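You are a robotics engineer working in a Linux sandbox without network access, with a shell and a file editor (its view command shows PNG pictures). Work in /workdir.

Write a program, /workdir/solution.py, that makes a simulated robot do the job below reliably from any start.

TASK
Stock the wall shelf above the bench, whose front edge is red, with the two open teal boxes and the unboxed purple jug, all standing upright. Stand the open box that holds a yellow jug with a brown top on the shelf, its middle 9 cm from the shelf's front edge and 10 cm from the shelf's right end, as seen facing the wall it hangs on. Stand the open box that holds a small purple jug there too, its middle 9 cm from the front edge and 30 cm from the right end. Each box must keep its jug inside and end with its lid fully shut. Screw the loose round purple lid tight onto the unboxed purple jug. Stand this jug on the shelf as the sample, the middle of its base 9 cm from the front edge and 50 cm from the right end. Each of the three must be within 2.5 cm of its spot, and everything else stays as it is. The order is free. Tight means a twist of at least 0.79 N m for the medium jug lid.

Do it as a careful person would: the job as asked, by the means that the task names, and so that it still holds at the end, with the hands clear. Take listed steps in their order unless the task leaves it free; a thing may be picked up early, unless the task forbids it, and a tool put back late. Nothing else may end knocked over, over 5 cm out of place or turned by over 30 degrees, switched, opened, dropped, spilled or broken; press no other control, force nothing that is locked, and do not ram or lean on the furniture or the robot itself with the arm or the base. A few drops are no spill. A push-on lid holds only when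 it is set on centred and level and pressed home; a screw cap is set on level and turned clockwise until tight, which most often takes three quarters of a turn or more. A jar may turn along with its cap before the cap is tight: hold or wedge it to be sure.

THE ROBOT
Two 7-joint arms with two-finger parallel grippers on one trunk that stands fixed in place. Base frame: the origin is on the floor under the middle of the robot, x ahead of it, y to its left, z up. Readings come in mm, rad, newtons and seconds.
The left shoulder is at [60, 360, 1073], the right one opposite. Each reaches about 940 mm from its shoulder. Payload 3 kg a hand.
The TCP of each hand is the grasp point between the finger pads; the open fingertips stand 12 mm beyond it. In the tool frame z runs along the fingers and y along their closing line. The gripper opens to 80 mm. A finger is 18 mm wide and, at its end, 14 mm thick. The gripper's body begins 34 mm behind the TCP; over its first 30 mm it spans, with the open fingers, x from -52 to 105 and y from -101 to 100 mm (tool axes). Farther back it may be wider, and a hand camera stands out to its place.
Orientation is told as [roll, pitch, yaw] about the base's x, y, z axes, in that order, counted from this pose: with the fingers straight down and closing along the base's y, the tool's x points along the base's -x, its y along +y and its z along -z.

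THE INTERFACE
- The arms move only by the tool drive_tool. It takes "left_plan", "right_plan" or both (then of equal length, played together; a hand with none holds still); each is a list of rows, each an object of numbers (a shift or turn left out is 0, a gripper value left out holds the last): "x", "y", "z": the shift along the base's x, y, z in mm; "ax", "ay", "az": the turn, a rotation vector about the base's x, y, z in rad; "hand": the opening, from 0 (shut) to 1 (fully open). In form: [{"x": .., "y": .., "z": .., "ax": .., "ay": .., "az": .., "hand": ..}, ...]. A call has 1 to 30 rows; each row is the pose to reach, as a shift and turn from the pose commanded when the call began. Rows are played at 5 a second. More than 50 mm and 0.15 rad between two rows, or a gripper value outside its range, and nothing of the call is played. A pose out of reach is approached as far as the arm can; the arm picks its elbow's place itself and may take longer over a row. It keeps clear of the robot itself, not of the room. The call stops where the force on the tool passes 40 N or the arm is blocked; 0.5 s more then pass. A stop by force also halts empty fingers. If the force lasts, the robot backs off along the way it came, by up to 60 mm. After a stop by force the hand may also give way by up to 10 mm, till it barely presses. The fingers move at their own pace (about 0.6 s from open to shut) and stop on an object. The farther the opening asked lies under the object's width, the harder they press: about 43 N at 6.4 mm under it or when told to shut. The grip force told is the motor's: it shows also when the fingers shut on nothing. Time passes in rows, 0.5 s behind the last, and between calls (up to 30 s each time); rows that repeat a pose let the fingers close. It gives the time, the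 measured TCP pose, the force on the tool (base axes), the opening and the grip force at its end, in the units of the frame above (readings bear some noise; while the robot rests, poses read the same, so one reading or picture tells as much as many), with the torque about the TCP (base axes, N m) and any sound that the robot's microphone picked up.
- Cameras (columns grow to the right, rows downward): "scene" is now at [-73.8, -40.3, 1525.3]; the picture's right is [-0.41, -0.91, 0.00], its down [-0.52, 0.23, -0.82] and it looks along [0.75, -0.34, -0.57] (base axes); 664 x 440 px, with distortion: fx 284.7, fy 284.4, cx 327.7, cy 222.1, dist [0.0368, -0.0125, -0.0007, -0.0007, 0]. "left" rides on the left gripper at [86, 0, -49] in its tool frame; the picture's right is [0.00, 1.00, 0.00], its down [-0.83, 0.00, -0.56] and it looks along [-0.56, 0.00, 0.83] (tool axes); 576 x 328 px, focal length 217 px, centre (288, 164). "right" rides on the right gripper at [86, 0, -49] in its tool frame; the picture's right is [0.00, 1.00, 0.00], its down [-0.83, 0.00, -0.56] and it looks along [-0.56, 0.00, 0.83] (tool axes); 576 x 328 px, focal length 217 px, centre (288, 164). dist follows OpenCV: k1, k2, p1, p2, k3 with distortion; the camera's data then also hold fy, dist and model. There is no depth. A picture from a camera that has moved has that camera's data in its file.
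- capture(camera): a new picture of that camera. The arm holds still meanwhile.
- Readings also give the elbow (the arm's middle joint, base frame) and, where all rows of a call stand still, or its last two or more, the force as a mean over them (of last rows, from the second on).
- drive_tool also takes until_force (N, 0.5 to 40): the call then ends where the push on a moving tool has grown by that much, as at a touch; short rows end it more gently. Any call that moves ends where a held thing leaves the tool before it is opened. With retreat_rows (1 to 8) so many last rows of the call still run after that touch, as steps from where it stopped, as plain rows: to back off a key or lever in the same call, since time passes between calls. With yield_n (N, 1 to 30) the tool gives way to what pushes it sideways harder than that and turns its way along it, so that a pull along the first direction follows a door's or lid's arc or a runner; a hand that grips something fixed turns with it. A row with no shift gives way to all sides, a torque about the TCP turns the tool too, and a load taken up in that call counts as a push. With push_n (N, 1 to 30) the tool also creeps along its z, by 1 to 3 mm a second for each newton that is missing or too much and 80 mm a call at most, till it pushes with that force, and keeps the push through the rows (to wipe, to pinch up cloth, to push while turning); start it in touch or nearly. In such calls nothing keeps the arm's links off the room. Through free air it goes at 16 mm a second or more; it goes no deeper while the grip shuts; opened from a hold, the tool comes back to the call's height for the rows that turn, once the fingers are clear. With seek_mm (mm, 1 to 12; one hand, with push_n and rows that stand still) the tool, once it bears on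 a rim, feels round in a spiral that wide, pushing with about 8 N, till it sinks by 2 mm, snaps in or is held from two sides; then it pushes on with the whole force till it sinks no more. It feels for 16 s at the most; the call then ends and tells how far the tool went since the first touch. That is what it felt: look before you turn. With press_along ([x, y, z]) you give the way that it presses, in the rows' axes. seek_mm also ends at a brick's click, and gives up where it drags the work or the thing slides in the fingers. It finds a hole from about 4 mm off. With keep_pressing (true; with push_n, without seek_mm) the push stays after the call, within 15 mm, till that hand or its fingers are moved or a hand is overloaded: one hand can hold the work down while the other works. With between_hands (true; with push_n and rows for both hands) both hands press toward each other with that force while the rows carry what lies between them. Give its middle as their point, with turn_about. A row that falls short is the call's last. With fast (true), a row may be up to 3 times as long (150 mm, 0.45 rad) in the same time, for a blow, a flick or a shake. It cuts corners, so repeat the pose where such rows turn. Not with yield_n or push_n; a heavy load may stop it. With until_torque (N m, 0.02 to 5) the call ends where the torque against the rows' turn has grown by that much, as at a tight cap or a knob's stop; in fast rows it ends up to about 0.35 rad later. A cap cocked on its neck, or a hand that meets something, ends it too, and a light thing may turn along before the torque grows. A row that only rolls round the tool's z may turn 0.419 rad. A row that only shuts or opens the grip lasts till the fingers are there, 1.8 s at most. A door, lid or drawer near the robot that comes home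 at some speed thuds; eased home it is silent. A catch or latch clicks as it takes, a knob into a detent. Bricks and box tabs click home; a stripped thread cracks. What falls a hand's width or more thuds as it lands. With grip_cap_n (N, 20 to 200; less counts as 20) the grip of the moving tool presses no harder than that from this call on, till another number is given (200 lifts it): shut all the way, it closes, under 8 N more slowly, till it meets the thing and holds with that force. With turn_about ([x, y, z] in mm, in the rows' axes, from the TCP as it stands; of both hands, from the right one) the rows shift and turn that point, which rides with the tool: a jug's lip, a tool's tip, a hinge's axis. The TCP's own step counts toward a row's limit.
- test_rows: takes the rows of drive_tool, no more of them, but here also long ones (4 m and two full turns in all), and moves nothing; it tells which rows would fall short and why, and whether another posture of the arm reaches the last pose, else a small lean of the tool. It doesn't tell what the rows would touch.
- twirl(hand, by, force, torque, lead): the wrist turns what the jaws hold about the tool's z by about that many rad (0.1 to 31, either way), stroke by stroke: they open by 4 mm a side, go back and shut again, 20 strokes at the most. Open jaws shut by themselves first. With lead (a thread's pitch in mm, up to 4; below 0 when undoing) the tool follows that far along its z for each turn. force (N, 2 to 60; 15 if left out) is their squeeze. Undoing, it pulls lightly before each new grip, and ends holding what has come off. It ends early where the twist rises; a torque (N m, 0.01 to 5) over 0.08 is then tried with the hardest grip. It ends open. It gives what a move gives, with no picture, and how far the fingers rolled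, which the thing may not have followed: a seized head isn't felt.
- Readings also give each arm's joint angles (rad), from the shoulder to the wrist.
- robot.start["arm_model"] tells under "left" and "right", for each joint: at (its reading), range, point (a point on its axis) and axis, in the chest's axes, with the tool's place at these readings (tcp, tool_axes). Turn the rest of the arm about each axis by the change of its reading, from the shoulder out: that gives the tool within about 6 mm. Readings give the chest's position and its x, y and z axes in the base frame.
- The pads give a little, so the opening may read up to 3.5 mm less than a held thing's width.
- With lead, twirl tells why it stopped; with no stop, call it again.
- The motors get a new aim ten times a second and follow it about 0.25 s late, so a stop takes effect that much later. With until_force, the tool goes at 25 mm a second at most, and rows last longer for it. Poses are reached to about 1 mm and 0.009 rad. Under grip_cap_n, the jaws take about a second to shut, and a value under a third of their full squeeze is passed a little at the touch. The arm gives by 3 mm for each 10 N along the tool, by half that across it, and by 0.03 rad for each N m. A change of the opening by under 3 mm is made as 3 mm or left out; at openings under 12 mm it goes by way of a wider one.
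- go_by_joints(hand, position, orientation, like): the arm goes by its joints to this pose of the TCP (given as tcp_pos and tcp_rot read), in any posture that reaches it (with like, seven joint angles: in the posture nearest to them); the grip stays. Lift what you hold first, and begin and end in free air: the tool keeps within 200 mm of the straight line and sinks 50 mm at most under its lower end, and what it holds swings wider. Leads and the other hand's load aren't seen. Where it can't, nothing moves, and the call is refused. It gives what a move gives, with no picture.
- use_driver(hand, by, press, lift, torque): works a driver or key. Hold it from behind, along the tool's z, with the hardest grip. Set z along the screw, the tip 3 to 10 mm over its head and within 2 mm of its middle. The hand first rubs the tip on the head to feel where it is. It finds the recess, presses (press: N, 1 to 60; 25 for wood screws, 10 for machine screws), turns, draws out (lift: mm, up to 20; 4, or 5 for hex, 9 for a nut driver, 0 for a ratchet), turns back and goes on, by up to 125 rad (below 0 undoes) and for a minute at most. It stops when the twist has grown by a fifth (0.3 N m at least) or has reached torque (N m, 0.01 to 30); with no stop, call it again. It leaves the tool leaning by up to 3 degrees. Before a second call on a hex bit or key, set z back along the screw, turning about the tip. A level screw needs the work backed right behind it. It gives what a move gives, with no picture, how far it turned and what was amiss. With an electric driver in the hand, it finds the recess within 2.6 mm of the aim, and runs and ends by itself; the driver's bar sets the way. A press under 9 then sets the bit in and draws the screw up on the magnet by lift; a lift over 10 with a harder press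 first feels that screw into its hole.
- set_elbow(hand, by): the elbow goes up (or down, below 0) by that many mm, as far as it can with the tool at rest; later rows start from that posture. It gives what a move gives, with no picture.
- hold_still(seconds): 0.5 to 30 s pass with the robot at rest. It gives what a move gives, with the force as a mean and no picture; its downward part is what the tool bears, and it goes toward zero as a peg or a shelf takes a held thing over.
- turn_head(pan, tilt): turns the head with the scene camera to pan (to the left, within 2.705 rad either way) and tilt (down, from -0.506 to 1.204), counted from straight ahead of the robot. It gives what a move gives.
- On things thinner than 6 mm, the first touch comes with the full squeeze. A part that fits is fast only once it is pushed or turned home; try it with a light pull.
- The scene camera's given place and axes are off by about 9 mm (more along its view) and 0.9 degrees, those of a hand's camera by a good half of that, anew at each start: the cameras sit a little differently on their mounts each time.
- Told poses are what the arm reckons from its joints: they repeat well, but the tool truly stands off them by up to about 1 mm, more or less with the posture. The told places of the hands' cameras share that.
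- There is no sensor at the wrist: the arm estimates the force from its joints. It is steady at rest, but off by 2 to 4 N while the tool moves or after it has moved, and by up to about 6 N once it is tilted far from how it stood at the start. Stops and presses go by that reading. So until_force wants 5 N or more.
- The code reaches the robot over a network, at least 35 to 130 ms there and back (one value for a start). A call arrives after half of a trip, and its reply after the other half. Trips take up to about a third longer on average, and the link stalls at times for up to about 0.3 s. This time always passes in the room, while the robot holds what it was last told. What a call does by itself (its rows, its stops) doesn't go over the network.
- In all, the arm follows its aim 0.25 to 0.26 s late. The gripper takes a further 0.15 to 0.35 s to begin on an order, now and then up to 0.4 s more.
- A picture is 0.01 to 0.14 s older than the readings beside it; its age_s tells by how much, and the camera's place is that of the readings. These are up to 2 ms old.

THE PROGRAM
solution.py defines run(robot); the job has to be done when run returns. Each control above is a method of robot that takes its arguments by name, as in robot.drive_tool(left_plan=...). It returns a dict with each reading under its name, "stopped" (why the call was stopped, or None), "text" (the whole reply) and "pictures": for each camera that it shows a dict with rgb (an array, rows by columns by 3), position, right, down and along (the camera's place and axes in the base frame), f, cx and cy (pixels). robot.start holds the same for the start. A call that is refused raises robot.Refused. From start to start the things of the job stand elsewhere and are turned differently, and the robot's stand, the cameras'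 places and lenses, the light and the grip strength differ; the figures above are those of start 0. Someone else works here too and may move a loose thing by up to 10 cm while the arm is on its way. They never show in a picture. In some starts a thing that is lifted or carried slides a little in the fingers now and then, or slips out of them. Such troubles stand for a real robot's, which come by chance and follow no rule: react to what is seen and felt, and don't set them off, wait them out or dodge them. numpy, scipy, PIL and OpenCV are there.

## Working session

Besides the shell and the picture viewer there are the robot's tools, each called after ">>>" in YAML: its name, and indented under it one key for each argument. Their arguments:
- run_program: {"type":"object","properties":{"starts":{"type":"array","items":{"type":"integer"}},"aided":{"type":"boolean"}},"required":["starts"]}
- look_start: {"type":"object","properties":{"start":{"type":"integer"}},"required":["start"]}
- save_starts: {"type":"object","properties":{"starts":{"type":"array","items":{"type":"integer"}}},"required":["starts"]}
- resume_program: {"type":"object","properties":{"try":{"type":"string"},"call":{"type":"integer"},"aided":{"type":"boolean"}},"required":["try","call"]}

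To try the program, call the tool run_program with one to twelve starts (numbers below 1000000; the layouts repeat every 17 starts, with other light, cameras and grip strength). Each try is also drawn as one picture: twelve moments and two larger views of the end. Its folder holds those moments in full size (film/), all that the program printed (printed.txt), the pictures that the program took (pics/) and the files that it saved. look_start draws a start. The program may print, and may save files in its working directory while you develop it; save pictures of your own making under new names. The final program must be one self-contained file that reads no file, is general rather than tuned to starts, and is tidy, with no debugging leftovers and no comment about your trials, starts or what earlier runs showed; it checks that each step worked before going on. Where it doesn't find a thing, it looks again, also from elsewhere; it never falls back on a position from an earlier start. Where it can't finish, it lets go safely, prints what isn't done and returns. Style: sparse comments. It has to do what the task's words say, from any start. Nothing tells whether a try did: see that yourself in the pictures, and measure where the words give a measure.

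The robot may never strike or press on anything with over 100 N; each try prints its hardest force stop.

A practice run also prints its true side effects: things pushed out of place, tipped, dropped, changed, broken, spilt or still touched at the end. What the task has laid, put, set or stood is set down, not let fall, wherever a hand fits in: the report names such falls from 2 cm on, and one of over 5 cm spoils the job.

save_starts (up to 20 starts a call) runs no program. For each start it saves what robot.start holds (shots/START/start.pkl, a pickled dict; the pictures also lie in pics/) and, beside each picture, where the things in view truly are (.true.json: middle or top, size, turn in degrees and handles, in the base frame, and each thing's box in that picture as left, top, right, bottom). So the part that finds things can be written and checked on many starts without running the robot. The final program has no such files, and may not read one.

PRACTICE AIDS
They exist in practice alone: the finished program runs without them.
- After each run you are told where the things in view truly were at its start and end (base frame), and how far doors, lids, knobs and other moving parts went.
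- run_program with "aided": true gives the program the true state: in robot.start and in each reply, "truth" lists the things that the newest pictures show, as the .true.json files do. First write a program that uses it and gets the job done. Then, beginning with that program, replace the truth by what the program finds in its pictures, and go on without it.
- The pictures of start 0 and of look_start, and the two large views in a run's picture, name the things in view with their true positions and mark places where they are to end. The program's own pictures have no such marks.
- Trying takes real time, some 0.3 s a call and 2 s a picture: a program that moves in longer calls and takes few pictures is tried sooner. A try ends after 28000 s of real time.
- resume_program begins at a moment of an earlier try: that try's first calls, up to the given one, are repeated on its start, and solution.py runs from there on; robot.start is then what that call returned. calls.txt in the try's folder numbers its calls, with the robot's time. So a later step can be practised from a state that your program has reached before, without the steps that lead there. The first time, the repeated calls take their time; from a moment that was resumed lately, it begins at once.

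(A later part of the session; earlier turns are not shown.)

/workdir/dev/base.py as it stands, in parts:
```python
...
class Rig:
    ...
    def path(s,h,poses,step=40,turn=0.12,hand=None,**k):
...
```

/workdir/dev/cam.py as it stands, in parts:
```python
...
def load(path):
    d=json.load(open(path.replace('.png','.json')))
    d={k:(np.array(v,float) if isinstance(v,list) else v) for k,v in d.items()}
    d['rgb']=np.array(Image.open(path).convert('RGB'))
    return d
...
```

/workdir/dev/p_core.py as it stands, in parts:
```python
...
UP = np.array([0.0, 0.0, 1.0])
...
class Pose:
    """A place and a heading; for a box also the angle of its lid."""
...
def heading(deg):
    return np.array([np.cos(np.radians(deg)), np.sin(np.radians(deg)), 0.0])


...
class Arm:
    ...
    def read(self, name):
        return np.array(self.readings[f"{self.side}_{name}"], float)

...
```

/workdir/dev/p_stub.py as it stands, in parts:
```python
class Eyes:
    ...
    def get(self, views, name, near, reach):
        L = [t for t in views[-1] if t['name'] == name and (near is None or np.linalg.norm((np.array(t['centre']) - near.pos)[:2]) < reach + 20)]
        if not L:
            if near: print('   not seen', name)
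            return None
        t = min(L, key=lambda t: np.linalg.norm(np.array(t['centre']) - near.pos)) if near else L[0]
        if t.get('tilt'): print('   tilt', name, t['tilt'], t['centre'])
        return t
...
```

View /tmp/a.png

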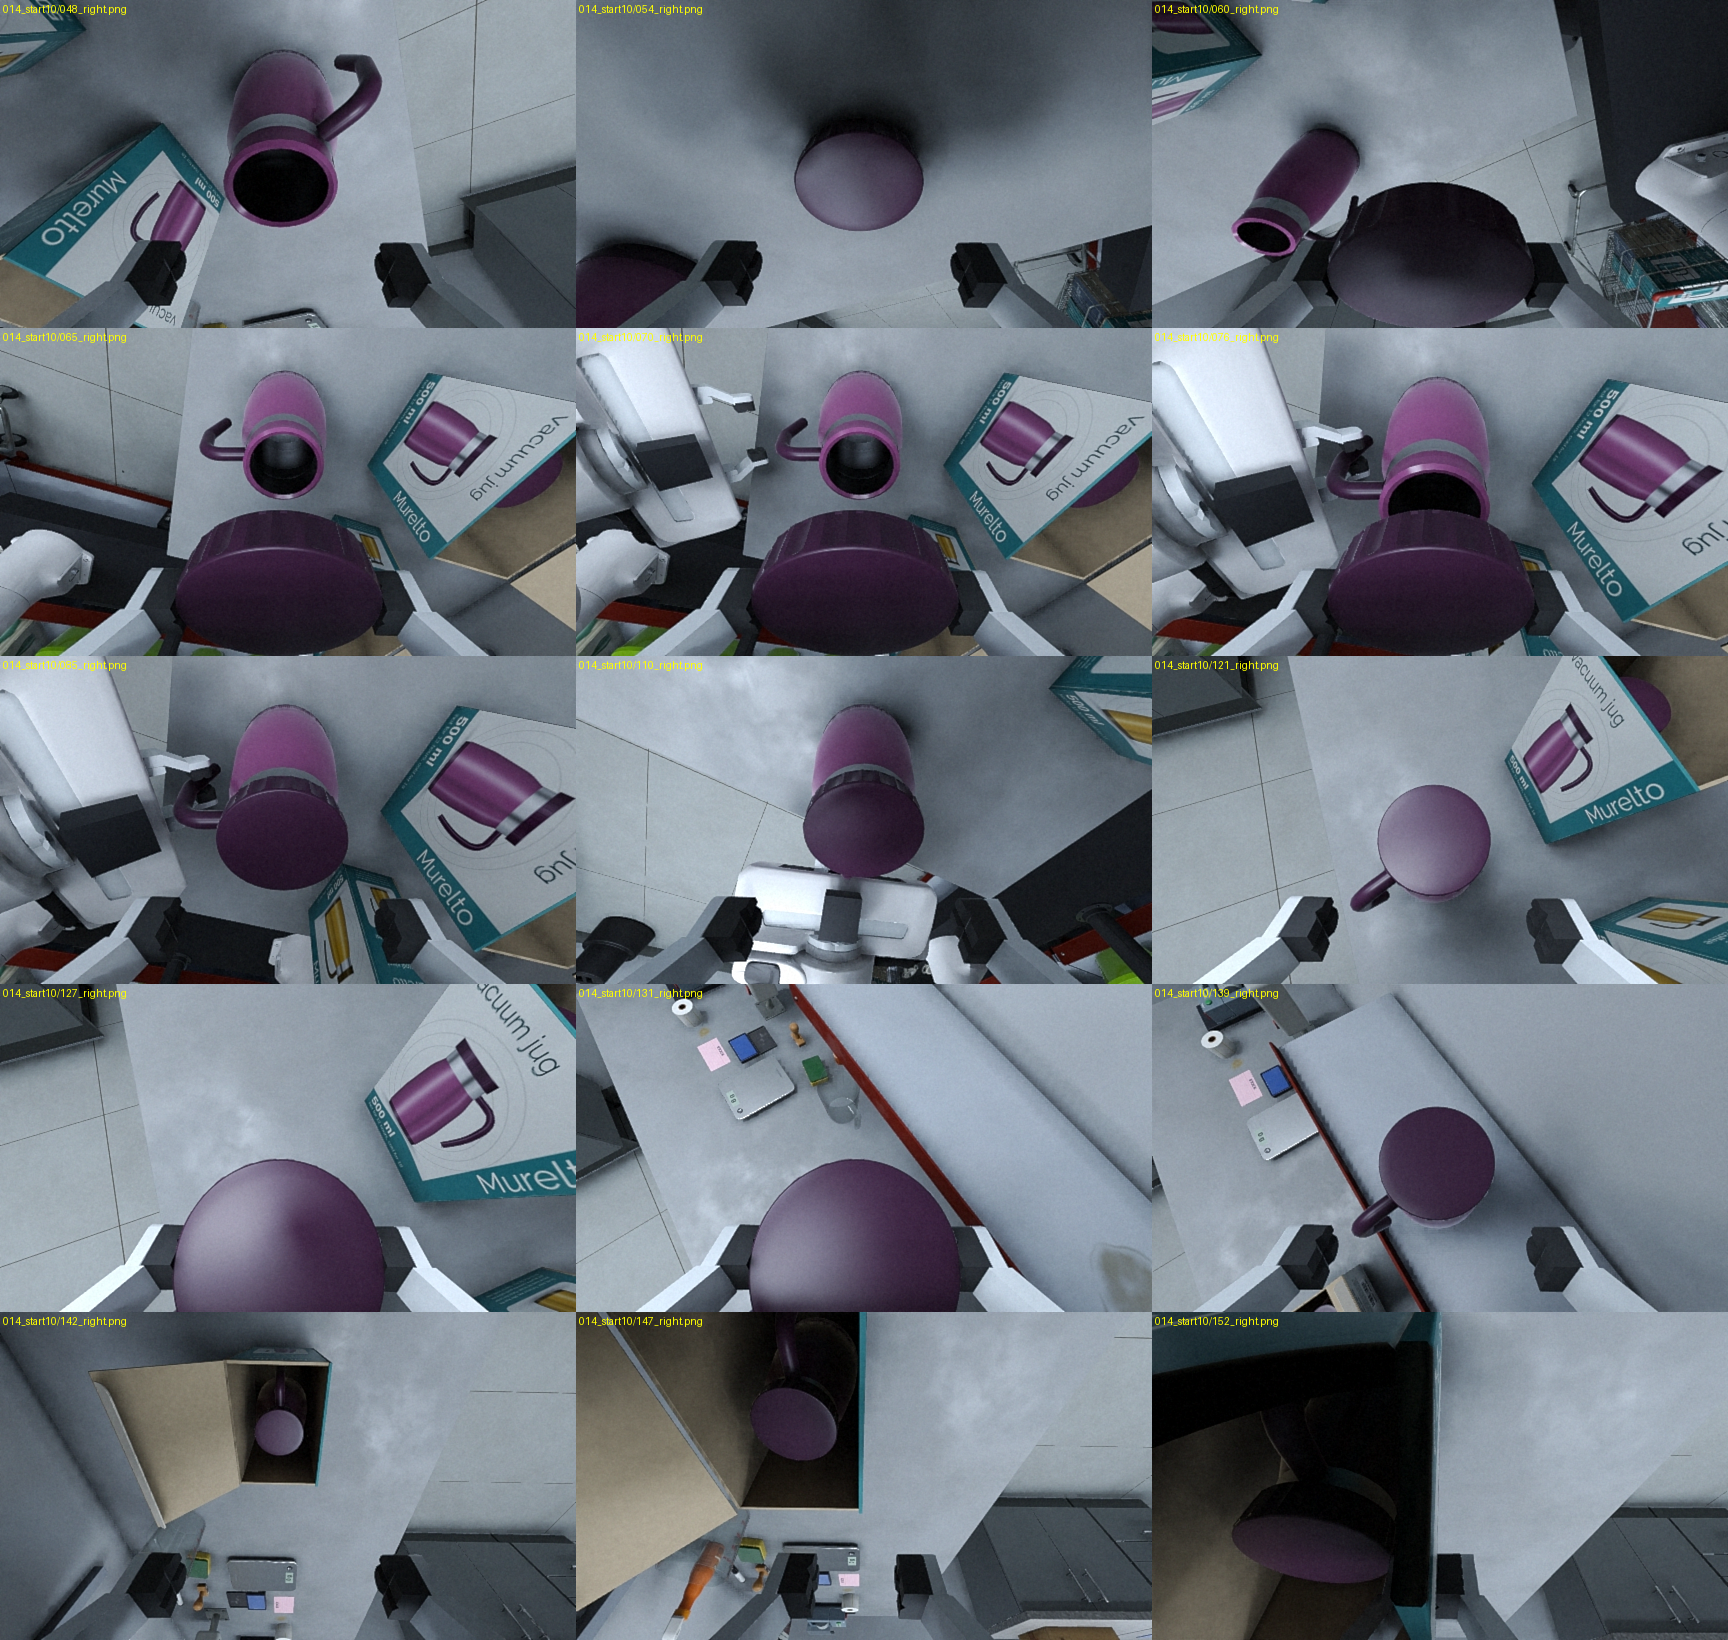

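View /tmp/b.png

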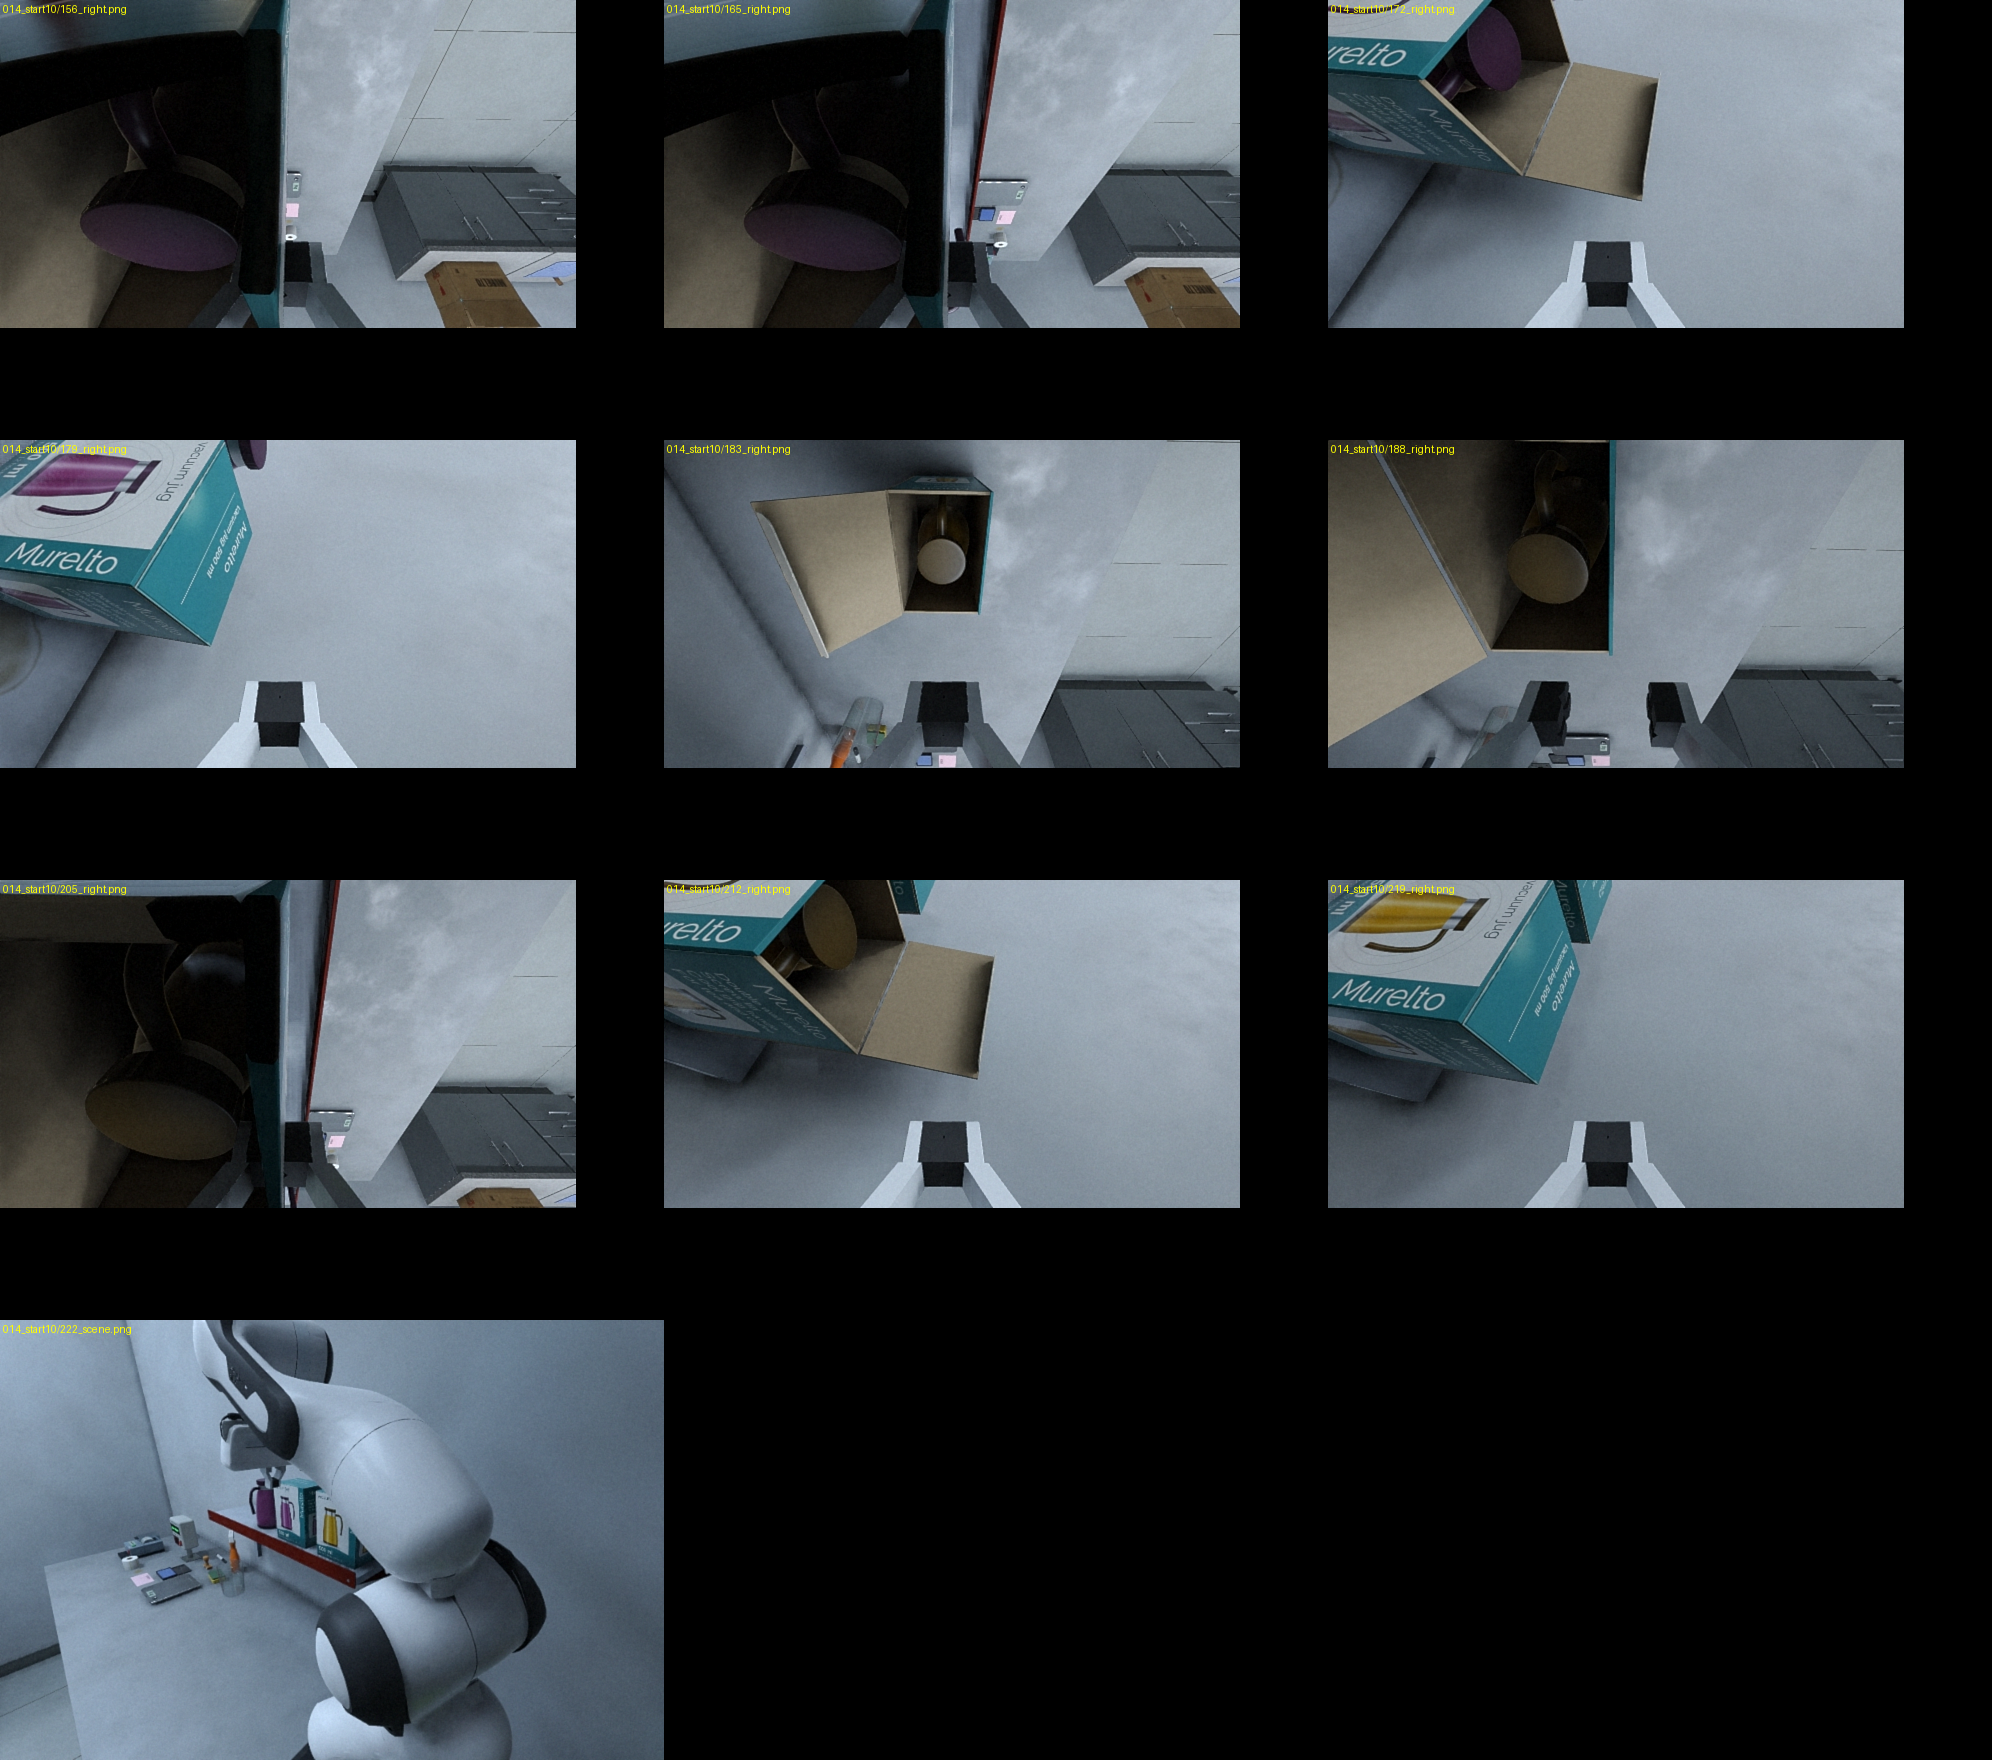

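```bash
cd /workdir; cat > dev/data.py <<'E'
import json,glob,os,numpy as np
from PIL import Image
def run_views(run):
    L=[json.loads(l) for l in open(run+'/log.jsonl')]
    caps=[l for l in L if l['name']=='capture']
    fs=sorted(f for f in glob.glob(run+'/pics/*.png') if not os.path.basename(f).startswith('000'))
    out=[]
    for l,f in zip(caps,fs):
        assert l['camera'] in f,(run,f)
        l['file']=f; out.append(l)
    return out
def pic(f):
    d=json.load(open(f.replace('.png','.json'))); d['rgb']=np.array(Image.open(f).convert('RGB')); return d
RUNS=sorted(glob.glob('/workdir/runs/01[234]_*'))
def tr(l,name): return [t for t in l['truth'] or [] if t['name']==name]
E
cd dev; python3 - <<'E'
from data import *
for r in RUNS:
    V=run_views(r); s=''
    for l in [V[0],V[2],V[4],V[12],V[-3],V[1]]:
        a=pic(l['file'])['rgb'].reshape(-1,3).astype(float)+1
        a=a[a.sum(1)>150]
        s+=' | %.2f %.2f %3d'%(np.median(a[:,0]/a[:,1]),np.median(a[:,2]/a[:,1]),np.median(a[:,1]))
    print(r[-11:],len(V),s, pic(V[0]['file'])['f'])
E
python3 - <<'E'
import pickle
d=pickle.load(open('/workdir/shots/3/start.pkl','rb'))
for k,v in d['pictures'].items(): print(k,{a:(b if a!='rgb' else b.shape) for a,b in v.items()})
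E
```

```text
/012_start0 46  | 0.91 1.04 120 | 0.91 1.02 110 | 0.92 1.02 127 | 0.91 1.03 110 | 0.90 1.04 101 | 0.91 1.02 117 217.3
/012_start2 47  | 0.90 1.02 122 | 0.91 1.01 114 | 0.91 1.00 123 | 0.90 1.02 106 | 0.90 1.03 118 | 0.91 1.01 110 217.3
/013_start1 47  | 0.91 1.04  99 | 0.92 1.02 104 | 0.92 1.02 115 | 0.92 1.03 103 | 0.91 1.04  94 | 0.97 0.98 116 217.3
/013_start3 15  | 0.98 0.97 134 | 0.98 0.96 112 | 0.98 0.96 137 | 0.98 0.97 109 | 0.98 0.97 109 | 0.99 0.97 138 217.3
/013_start4 15  | 0.96 0.98 112 | 0.97 0.97 105 | 0.97 0.96 112 | 0.97 0.97 104 | 0.97 0.97 104 | 0.96 1.02 103 217.3
/013_start5 46  | 1.00 0.96 110 | 1.01 0.94 108 | 1.01 0.94 121 | 1.01 0.95 103 | 0.98 0.97 108 | 0.92 1.00 119 217.3
/013_start6 48  | 0.95 0.99 110 | 0.96 0.98 104 | 0.96 0.98 120 | 0.96 0.99 120 | 0.95 1.00  99 | 0.88 1.04 109 217.3
/013_start7 46  | 0.98 0.96 142 | 0.98 0.95 124 | 0.99 0.95 143 | 0.98 0.95 111 | 0.97 0.97 131 | 0.97 0.94 126 217.3
/013_start8 47  | 0.85 1.04 123 | 0.86 1.03 127 | 0.87 1.03 139 | 0.86 1.04 112 | 0.85 1.05 134 | 0.91 1.00 149 217.3
/013_start9 46  | 0.91 1.02 125 | 0.91 1.01 108 | 0.92 1.01 130 | 0.91 1.02 105 | 0.91 1.03 118 | 0.94 0.99 104 217.3
014_start10 41  | 0.92 1.08 151 | 0.92 1.07 137 | 0.93 1.07 151 | 0.92 1.08 114 | 0.92 1.07 151 | 0.86 1.13 141 217.3
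014_start11 42  | 0.95 1.01 137 | 0.95 1.00 117 | 0.96 0.99 146 | 0.95 1.01 110 | 0.95 1.01 132 | 0.94 1.01 129 217.3
014_start12 42  | 0.93 0.98 144 | 0.93 0.97 124 | 0.94 0.97 151 | 0.93 0.98 111 | 0.93 0.99 139 | 0.99 0.94 136 217.3
014_start13 41  | 0.93 0.97 148 | 0.93 0.96 123 | 0.93 0.96 142 | 0.93 0.97 116 | 0.93 0.97 148 | 0.92 1.01 136 217.3
014_start14 41  | 0.93 1.04 142 | 0.94 1.02 128 | 0.94 1.02 153 | 0.94 1.03 109 | 0.94 1.04 130 | 0.93 1.04 121 217.3
014_start15 42  | 0.90 1.01 126 | 0.91 1.01 120 | 0.92 1.00 132 | 0.91 1.01 112 | 0.89 1.03 118 | 0.90 1.06 118 217.3
014_start16 41  | 0.97 0.99 111 | 0.98 0.97 100 | 0.99 0.97 122 | 0.98 0.98  99 | 0.97 0.99 110 | 0.98 1.00 106 217.3
014_start17 42  | 0.91 1.00 111 | 0.92 0.99 102 | 0.92 0.99 120 | 0.92 1.00 102 | 0.91 1.01 103 | 0.92 1.02  96 217.3
/014_start3 41  | 0.98 0.97 134 | 0.98 0.96 112 | 0.98 0.96 136 | 0.98 0.97 108 | 0.98 0.99 127 | 0.99 0.97 138 217.3
/014_start4 44  | 0.96 0.98 112 | 0.97 0.97 105 | 0.97 0.96 111 | 0.97 0.97 110 | 0.96 0.99 103 | 0.96 1.02 103 217.3
scene {'position': array([ -87.3,  -63. , 1526.3]), 'right': array([-0.6343, -0.7731,  0.    ]), 'down': array([-0.4323,  0.3547, -0.8291]), 'along': array([ 0.6409, -0.5259, -0.5592]), 'f': 257.4, 'cx': 327.7, 'cy': 222.1, 'fy': 257.1, 'dist': array([ 0.0368, -0.0125, -0.0007, -0.0007,  0.    ]), 'model': 'radial', 'age_s': 0.09, 'rgb': (440, 664, 3)}
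right {'position': array([ 185. , -401.1, 1482.4]), 'right': array([3.e-04, 1.e+00, 8.e-04]), 'down': array([ 8.274e-01, -7.000e-04,  5.616e-01]), 'along': array([ 5.616e-01,  4.000e-04, -8.274e-01]), 'f': 217.3, 'cx': 288.0, 'cy': 164.0, 'age_s': 0.09, 'rgb': (328, 576, 3)}
left {'position': array([ 248.1,  -33.8, 1455.4]), 'right': array([ 1.e-04,  1.e+00, -1.e-04]), 'down': array([0.8268, 0.    , 0.5624]), 'along': array([ 5.624e-01, -1.000e-04, -8.268e-01]), 'f': 217.3, 'cx': 288.0, 'cy': 164.0, 'age_s': 0.08, 'rgb': (328, 576, 3)}
```

```bash
cd /workdir/dev; python3 - <<'E'
from data import *
import cv2
tiles=[]
for r in [RUNS[i] for i in (2,8,10,12,16,17)]:
    V=run_views(r)
    row=[]
    for who,box in (('hold_handle>close_in',(230,85,340,180)),('pick_cap>close_in',(205,105,365,243)),('regrip_cap',(205,105,365,243))):
        l=[l for l in V if who in l['who']][0]
        a=pic(l['file'])['rgb'][box[1]:box[3],box[0]:box[2]]
        row.append(cv2.resize(a,(330,285),interpolation=cv2.INTER_NEAREST))
    tiles.append(np.vstack(row))
Image.fromarray(np.hstack(tiles)).save('/tmp/a.png')
E
```

```text
(no output)
```

View /tmp/a.png

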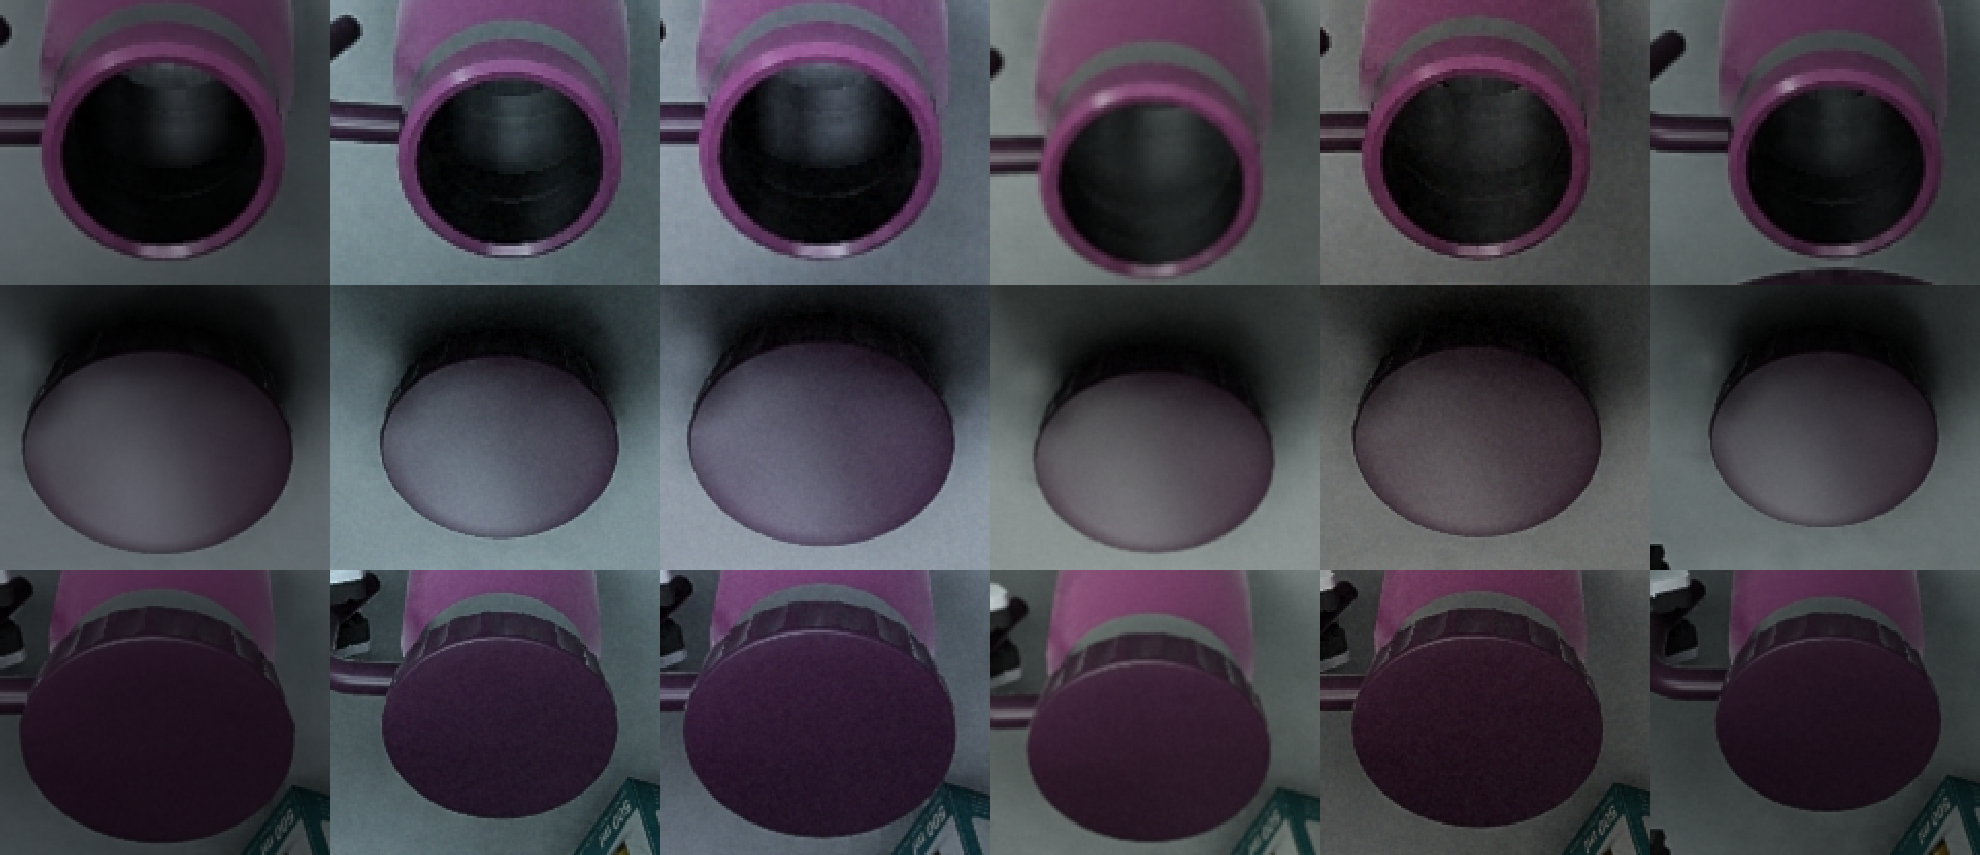

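```bash
cd /workdir/dev; cat > v0.py <<'E'
from data import *
exec(open('/workdir/dev/p_core.py').read())

class View:
    def __init__(self, picture, white, mount):
        self.place = np.array(picture["position"], float)
        self.axes = np.array([picture[name] for name in ("right", "down", "along")], float).T
        self.focal = np.array([picture["f"], picture.get("fy", picture["f"])])
        self.centre = np.array([picture["cx"], picture["cy"]])
        self.mount = mount
        self.rgb = (picture["rgb"] / white).astype(np.float32)
    def project(self, points):
        axes = self.axes @ Rot.from_rotvec(self.mount[3:6] / 200).as_matrix()
        local = (points - self.place - self.axes @ self.mount[:3]) @ axes
        return local[..., :2] / np.maximum(local[..., 2:], 1) * self.focal*(1+self.mount[6]/200) + self.centre
def whiteof(p):
    a=p['rgb'].reshape(-1,3)+1.0; a=a[a.sum(1)>150]; return np.median(a/a[:,1:2],0)
def circle(r,z,n=60):
    a=np.arange(n)*2*np.pi/n; return np.c_[r*np.cos(a),r*np.sin(a),np.full(n,z)]
def measure(view,P,Q,w,reach):
    """P edge points, Q points a bit inside"""
    uv=view.project(P); T=np.cross(Q-P,UP)
    t=view.project(P+T*0.1)-uv; n=t[:,::-1]*[1,-1]; n/=np.linalg.norm(n,axis=1)[:,None]
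    n*=np.sign(((view.project(Q)-uv)*n).sum(1))[:,None]
    s=np.arange(-reach-1,reach+1.01,0.25)
    g=(uv[:,None]+s[None,:,None]*n[:,None]).astype(np.float32)-0.5
    prof=cv2.remap(cv2.GaussianBlur(view.rgb,(0,0),0.7),g[...,0],g[...,1],cv2.INTER_LINEAR,borderValue=(np.nan,)*3)
    d=(prof[:,8:]-prof[:,:-8])@w
    d=np.nan_to_num(d); k=d.argmax(1); st=d.max(1)
    wt=np.maximum(d-0.7*st[:,None],0)*(np.abs(np.arange(d.shape[1])-k[:,None])<8)
    off=(wt*s[4:-4]).sum(1)/(wt.sum(1)+1e-9)
    return uv+off[:,None]*n,n,st
def jugtruth(l):
    t=tr(l,'medium vacuum jug')
    if t:
        t=t[0]; J=np.array(t['centre'])-16*heading(t['yaw']); J[2]=t['foot_top_z'][0]; return Pose(J,t['yaw'])
if __name__=='__main__':
  W=np.array([-.5,1,-.5])
  for r in RUNS:
    V=run_views(r); white=whiteof(pic(V[0]['file']))
    L=[l for l in V if l['who']=='survey>look'][1:6]
    J=[jugtruth(l) for l in L]
    moved=max(np.linalg.norm(j.pos-J[0].pos) for j in J)
    mount=np.zeros(7); views=[View(pic(l['file']),white,mount) for l in L]
    for freef in (0,1):
        x=np.r_[np.zeros(7),0,0,0,26.5]; mount[:]=0
        for reach in (16,10,6,3,2,2):
            obs=[measure(v,j.pos+x[7:10]+circle(x[10],175),j.pos+x[7:10]+circle(x[10]-1,175),W,reach) for v,j in zip(views,J)]
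            def res(x):
                mount[:]=x[:7]
                return np.concatenate([((v.project(j.pos+x[7:10]+circle(x[10],175))-o[0])*o[1]).sum(1)*(o[2]>5) for v,j,o in zip(views,J,obs)]+[x[:6]/50,[x[6]/50 if freef else x[6]*100],[(x[10]-26.5)*(0.1 if reach<4 else 100)]])
            s=least_squares(res,x,loss='cauchy',f_scale=max(0.3,reach/6)); x=s.x; e=res(x)
        print(r[-11:],'mv%3.0f'%moved,x.round(1),'med %.2f'%np.median(np.abs(e)),'inl %.2f'%np.mean(np.abs(e)<0.7))
E
python3 v0.py
```

```text
/012_start0 mv  0 [-0.7 -4.1  3.5  2.7 -2.   1.5 -0.  -0.8  1.7 -1.2 25.3] med 0.13 inl 0.98
/012_start0 mv  0 [ -1.6 -12.4  14.5  -7.5  -1.1   0.1 -23.2  -0.9   1.7  -1.   26.9] med 0.09 inl 0.98
/012_start2 mv  0 [ 1.1 -1.4 -3.1  2.7  2.3 -4.  -0.   0.5 -1.5 -1.7 25.1] med 0.13 inl 0.97
/012_start2 mv  0 [  2.2 -12.2  12.4 -10.3   1.2  -1.6 -29.3   0.4  -1.5  -1.5  27.1] med 0.11 inl 0.98
/013_start1 mv  0 [ 3.6 -0.5 15.7  0.4 -0.9 -0.3 -0.   1.2  0.1 -0.9 25.4] med 0.09 inl 0.96
/013_start1 mv  0 [  4.   -7.2  24.2  -8.7  -1.2   0.2 -20.4   1.2   0.1  -0.7  26.8] med 0.08 inl 0.97
/013_start3 mv  0 [-5.6 -1.6  2.8  3.1 -3.6  4.9 -0.  -0.   1.4 -1.4 25.6] med 0.12 inl 1.00
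/013_start3 mv  0 [ -6.1  -6.8  10.7  -3.   -3.4   4.  -15.2   0.    1.3  -1.4  26.6] med 0.11 inl 1.00
/013_start4 mv  0 [ 1.5  2.6  7.2 -0.6  2.3 -5.3 -0.   0.7  0.8 -0.9 25.4] med 0.10 inl 0.99
/013_start4 mv  0 [  3.3  -5.5  19.1 -11.7  -0.1  -1.8 -24.6   0.7   0.8  -0.7  27. ] med 0.09 inl 1.00
/013_start5 mv  0 [-2.4  3.1 -2.4  1.5  4.3 -5.8 -0.   1.2  1.4 -0.6 24.8] med 0.14 inl 0.92
/013_start5 mv  0 [  1.1  -8.7  13.9 -13.5  -0.3   1.4 -32.8   1.1   1.4  -0.5  27. ] med 0.12 inl 0.95
/013_start6 mv  0 [ 2.8  4.5  9.   0.4 -1.7  5.3 -0.   1.1  0.  -0.7 25.8] med 0.09 inl 0.97
/013_start6 mv  0 [  2.2  -1.6  17.   -7.7  -0.6   3.8 -18.4   1.1   0.   -0.6  27. ] med 0.09 inl 1.00
/013_start7 mv  0 [-4.7  3.3  3.   1.7  4.3 -7.5 -0.   0.3  1.5  0.7 24.8] med 0.17 inl 0.87
/013_start7 mv  0 [  0.5 -10.5  24.1 -16.4  -3.2   2.8 -38.9   0.3   1.6   0.4  27.1] med 0.15 inl 0.96
/013_start8 mv  0 [ 0.4  1.6  0.7  2.  -0.1 -2.2 -0.   0.7 -0.8 -0.5 25.4] med 0.12 inl 0.96
/013_start8 mv  0 [  0.8  -7.2  13.6  -8.9  -0.8  -1.2 -24.8   0.7  -0.8  -0.4  26.9] med 0.11 inl 0.98
/013_start9 mv  0 [-2.3 -1.4 14.   5.2 -1.6 -0.7 -0.   0.4  1.4 -1.8 24.5] med 0.19 inl 0.91
/013_start9 mv  0 [ -2.2 -13.3  27.8 -10.8  -2.4   0.4 -33.7   0.2   1.3  -1.   26.9] med 0.13 inl 0.95
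014_start10 mv  0 [ 0.3  1.2 15.   1.7  3.8 -5.6 -0.   1.5  0.3 -0.6 25.3] med 0.11 inl 0.97
014_start10 mv  0 [  1.4  -6.4  25.   -8.7   2.3  -2.8 -23.3   1.5   0.3  -0.4  26.9] med 0.09 inl 1.00
014_start11 mv  0 [ 2.3 -4.3  2.2  2.   4.6 -8.5 -0.   0.1 -0.2 -2.  24.5] med 0.15 inl 0.89
014_start11 mv  0 [  4.2 -15.4  17.2 -11.8   2.7  -4.9 -30.6  -0.1  -0.3  -1.6  26.6] med 0.13 inl 0.92
014_start12 mv  0 [-1.7 -3.   4.7  3.8  5.5 -7.7 -0.  -0.9  0.4 -1.3 24.8] med 0.15 inl 0.89
014_start12 mv  0 [  0.8 -13.5  16.7  -9.4   2.5  -2.1 -28.5  -1.1   0.5  -0.6  27. ] med 0.14 inl 0.96
014_start13 mv  0 [-1.3  0.7  9.1  0.4 -3.   6.8 -0.   1.2 -1.  -1.  25.1] med 0.12 inl 0.90
014_start13 mv  0 [ -3.4  -9.8  23.9 -14.   -0.3   2.7 -31.2   1.1  -1.   -0.9  27.1] med 0.13 inl 0.97
014_start14 mv  0 [-0.9 -0.1  5.7  1.2 -2.7  5.3 -0.   0.5  2.2 -1.7 25.2] med 0.13 inl 0.97
014_start14 mv  0 [ -2.1  -8.2  16.9  -9.4  -1.3   3.  -23.9   0.5   2.3  -1.6  26.8] med 0.11 inl 1.00
014_start15 mv  0 [-0.9 -1.3  5.6  4.1  1.7 -5.6 -0.   2.4  0.9 -1.4 24.2] med 0.17 inl 0.88
014_start15 mv  0 [  1.3 -15.9  25.2 -14.4  -1.4  -1.  -39.2   2.3   0.9  -1.4  26.9] med 0.15 inl 0.94
014_start16 mv  0 [ 3.7  0.9  5.2  0.8  0.7  0.8 -0.  -1.4  0.7 -0.9 25.5] med 0.11 inl 0.99
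014_start16 mv  0 [  3.6  -6.2  14.8  -8.3   1.1   0.6 -20.6  -1.4   0.7  -0.8  26.9] med 0.09 inl 0.98
014_start17 mv  0 [-1.7 -0.  -5.5  1.  -0.3  0.9 -0.  -0.6 -1.9 -1.9 25.3] med 0.11 inl 0.97
014_start17 mv  0 [ -1.7  -9.8   8.8 -10.7  -0.4   1.  -26.6  -0.6  -2.   -1.8  27. ] med 0.09 inl 0.97
/014_start3 mv  0 [-3.3 -1.9  1.4  2.8 -6.7  9.2 -0.   0.   1.3 -1.2 25.8] med 0.10 inl 0.96
/014_start3 mv  0 [ -4.2  -7.2   9.3  -3.5  -6.    7.6 -15.2  -0.    1.3  -1.1  26.7] med 0.09 inl 0.99
/014_start4 mv  0 [ 1.7  2.4  6.8 -0.8  2.  -4.8 -0.   0.8  0.8 -0.8 25.5] med 0.11 inl 1.00
/014_start4 mv  0 [  2.7  -5.8  19.6 -11.8   0.6  -2.8 -24.6   0.8   0.9  -0.8  27. ] med 0.10 inl 1.00
```

```bash
cd /workdir/dev; python3 - <<'E'
from data import *
np.set_printoptions(linewidth=200)
for r in [RUNS[i] for i in (2,7,10,15)]:
    V=run_views(r)
    l=[l for l in V if 'present_jug' in l['who']][0]
    a=pic(l['file'])['rgb'].astype(float)
    p=(a[...,0]+a[...,2])/2-a[...,1]
    row=a[178:184].mean(0)
    d=row.sum(1); c=288
    k=c
    while d[k]<60: k+=1
    print(r); print(row[k-6:k+18].T.round().astype(int))
E
```

```text
/workdir/runs/013_start1
[[  0   0   0   1   2  19  54  73  74  74  74  65  58  56  53  67 108 113 110 109 110 110 109 109]
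 [  0   0   0   0   0   6  32  43  41  41  41  33  28  28  30  55 108 120 118 118 118 118 118 117]
 [  0   0   0   1   2  16  51  68  68  69  68  58  52  50  49  69 117 125 123 122 122 123 122 122]]
/workdir/runs/013_start7
[[  1   2   1   2   7  25  53  73  80  80  78  76  74  77 102 128 133 131 130 130 130 130 130 132]
 [  1   1   0   0   0  10  28  40  43  41  40  38  39  51  88 124 134 133 131 132 132 132 132 133]
 [  1   1   1   1   2  18  42  59  65  64  62  60  58  65  94 124 131 130 127 128 128 128 128 130]]
/workdir/runs/014_start10
[[  0   1   1   0   1  17  65 104 105 103 102  94  80  77  69  85 152 171 165 162 162 162 161 160]
 [  0   1   1   0   0   6  38  64  60  59  59  53  42  41  39  70 152 179 177 172 173 174 173 171]
 [  1   1   1   0   0  18  65 104 105 104 102  94  80  76  71  93 167 190 187 181 181 180 180 180]]
/workdir/runs/014_start15
[[ 0  1  5  4  6 18 34 51 55 56 51 43 37 34 32 22 12  7  4  5 16 36 66 86]
 [ 0  1  4  3  2  7 16 26 28 28 26 22 18 17 18 12  6  3  2  5 18 40 72 94]
 [ 0  2  6  5  8 17 32 48 53 52 48 41 34 32 30 20 11  8  6  7 19 42 74 96]]
```

```bash
cd /workdir/dev; cat > v1.py <<'E'
from v0 import *
import sys
for r in RUNS[5:16]:
    V=run_views(r); white=whiteof(pic(V[0]['file']))
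    L=[l for l in V if l['who']=='survey>look'][1:6]+[l for l in V if 'present_jug' in l['who'] or 'hold_handle>close' in l['who']]
    L2=[V[2],V[3]]+[l for l in V if l['who'].endswith('pick_cap>look')]
    for W,freef,freeb in ((np.array([-.5,1,-.5]),0,1),(np.array([-.5,1,-.5]),1,1),(np.array([-1.,1,-1]),0,1)):
        x=np.r_[np.zeros(7),0,0,0,26.5,0]; mount=np.zeros(7)
        for LL,reaches in ((L,(16,10,6,3,2)),(L+L2,(6,4,3,2,2))):
          LL=[l for l in LL if jugtruth(l)]
          J=[jugtruth(l) for l in LL]; views=[View(pic(l['file']),white,mount) for l in LL]
          for reach in reaches:
            obs=[measure(v,j.pos+x[7:10]+circle(x[10],175),j.pos+x[7:10]+circle(x[10]-1,175),W,reach) for v,j in zip(views,J)]
            def res(x):
                mount[:]=x[:7]
                return np.concatenate([(((v.project(j.pos+x[7:10]+circle(x[10],175))-o[0])*o[1]).sum(1)+x[11])*(o[2]>5) for v,j,o in zip(views,J,obs)]+[x[:6]/50,[x[6]/50 if freef else x[6]*100],[(x[10]-26.5)*(0.1 if reach<4 else 100)],[x[11]*(0.1 if reach<4 else 100)]])
            s=least_squares(res,x,loss='cauchy',f_scale=max(0.3,reach/6)); x=s.x; e=res(x)
        print(r[-11:],x.round(1),'med %.2f'%np.median(np.abs(e)),'inl %.2f'%np.mean(np.abs(e)<0.7))
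E
python3 v1.py
```

```text
/013_start5 [  1.    2.3 -12.6  -0.5   0.1  -0.    0.    1.1   1.1  -0.6  27.8   1.5] med 0.09 inl 1.00
/013_start5 [  0.9   2.2 -13.8  -0.6   0.2  -0.1   0.9   1.1   1.1  -0.6  28.    1.6] med 0.09 inl 1.00
/013_start5 [  0.9   3.3 -12.    0.2   0.1   0.3   0.    1.1   1.2  -0.1  26.8   0.8] med 0.13 inl 0.96
/013_start6 [ 1.2  3.6  2.4 -1.4  1.   0.8  0.   1.2  0.  -0.6 27.7  1.1] med 0.12 inl 0.90
/013_start6 [  2.2  -4.9  14.7 -13.2  -0.3   2.6 -26.5   1.1   0.1  -0.7  29.2   0.6] med 0.17 inl 0.81
/013_start6 [ 1.1  4.1  3.5 -0.8  1.   1.1  0.   1.  -0.  -0.4 26.9  0.4] med 0.13 inl 0.83
/013_start7 [-0.6  1.6 -5.3 -0.6 -1.  -1.4  0.   0.6  1.6 -0.  28.   1.7] med 0.09 inl 1.00
/013_start7 [-0.7  1.4 -7.6 -0.9 -0.8 -1.5  1.7  0.6  1.6 -0.1 28.3  1.8] med 0.07 inl 1.00
/013_start7 [-0.5  2.8 -4.6  0.3 -1.  -0.9  0.   0.5  1.5  0.5 26.7  0.9] med 0.13 inl 0.95
/013_start8 [ 2.1  0.2 -5.1  0.1 -2.3  0.3 -0.   0.8 -0.9 -0.5 27.1  1.1] med 0.13 inl 0.98
/013_start8 [ 2.2  0.3 -4.4  0.1 -2.3  0.4 -0.6  0.8 -1.  -0.5 27.   1. ] med 0.12 inl 0.98
/013_start8 [ 2.2  0.9 -4.4  0.6 -2.3  0.5 -0.   0.8 -1.  -0.2 26.3  0.3] med 0.13 inl 0.94
/013_start9 [-2.6 -2.7  2.1  1.9 -1.1 -1.5  0.   0.2  1.1 -0.8 27.8  1.6] med 0.08 inl 0.99
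/013_start9 [-2.6 -2.8  1.8  1.9 -1.1 -1.5  0.3  0.2  1.1 -0.8 27.9  1.7] med 0.08 inl 0.99
/013_start9 [-2.5 -1.7  2.7  2.8 -1.3 -1.1  0.   0.1  1.  -0.3 26.7  0.9] med 0.16 inl 0.93
014_start10 [ 1.7  1.2 10.   0.9  1.8 -2.6  0.   1.5  0.2 -0.4 27.   1.2] med 0.12 inl 0.99
014_start10 [ 1.5  1.1  8.4  0.7  1.9 -2.7  1.3  1.5  0.2 -0.4 27.3  1.3] med 0.11 inl 0.99
014_start10 [ 1.9  1.6 10.2  1.2  1.6 -2.7  0.   1.5  0.2 -0.3 26.5  0.5] med 0.14 inl 0.94
014_start11 [ 6.8 -5.6 -7.9 -0.7 -0.8 -0.7  0.  -0.2 -0.4 -1.1 27.4  1.5] med 0.11 inl 0.98
014_start11 [ 6.8 -5.7 -8.4 -0.8 -0.8 -0.7  0.5 -0.1 -0.4 -1.1 27.5  1.6] med 0.11 inl 0.98
014_start11 [ 7.1 -4.6 -8.  -0.  -1.2 -0.7  0.  -0.2 -0.4 -0.5 26.5  0.7] med 0.22 inl 0.88
014_start12 [ 2.4 -3.9 -3.7  1.6  0.3  1.   0.  -1.2  0.3 -0.4 27.5  1.5] med 0.10 inl 0.99
014_start12 [ 2.3 -4.1 -5.1  1.5  0.4  1.   1.1 -1.2  0.3 -0.4 27.7  1.6] med 0.10 inl 0.99
014_start12 [ 2.6 -3.2 -3.6  2.2  0.1  0.8  0.  -1.2  0.4 -0.1 26.7  0.8] med 0.15 inl 0.93
014_start13 [-4.3  0.3  2.8 -1.   1.2 -0.2  0.   1.2 -1.2 -0.8 27.2  1.4] med 0.11 inl 0.98
014_start13 [-4.4  0.2  1.1 -1.1  1.4 -0.2  1.3  1.2 -1.2 -0.8 27.5  1.5] med 0.10 inl 0.98
014_start13 [-4.   1.   2.9 -0.4  0.9 -0.4  0.   1.2 -1.3 -0.6 26.5  0.6] med 0.19 inl 0.93
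014_start14 [-3.1 -0.9 -1.8 -0.6  0.3  0.5  0.   0.5  2.1 -1.5 27.3  1.2] med 0.11 inl 1.00
014_start14 [-3.1 -0.9 -2.3 -0.7  0.3  0.5  0.4  0.5  2.1 -1.5 27.4  1.3] med 0.11 inl 1.00
014_start14 [-2.8 -0.5 -1.6 -0.2  0.1  0.4  0.   0.5  2.  -1.4 26.7  0.5] med 0.14 inl 0.95
014_start15 [ 1.3 -3.5 -6.3  0.4 -1.3 -0.3  0.   2.2  0.6 -1.1 27.5  1.6] med 0.11 inl 0.98
014_start15 [ 1.3 -3.6 -7.1  0.4 -1.3 -0.3  0.6  2.2  0.6 -1.2 27.6  1.6] med 0.11 inl 0.98
014_start15 [ 1.7 -2.6 -6.4  1.1 -1.7 -0.3  0.   2.2  0.6 -0.6 26.6  0.9] med 0.17 inl 0.92
```

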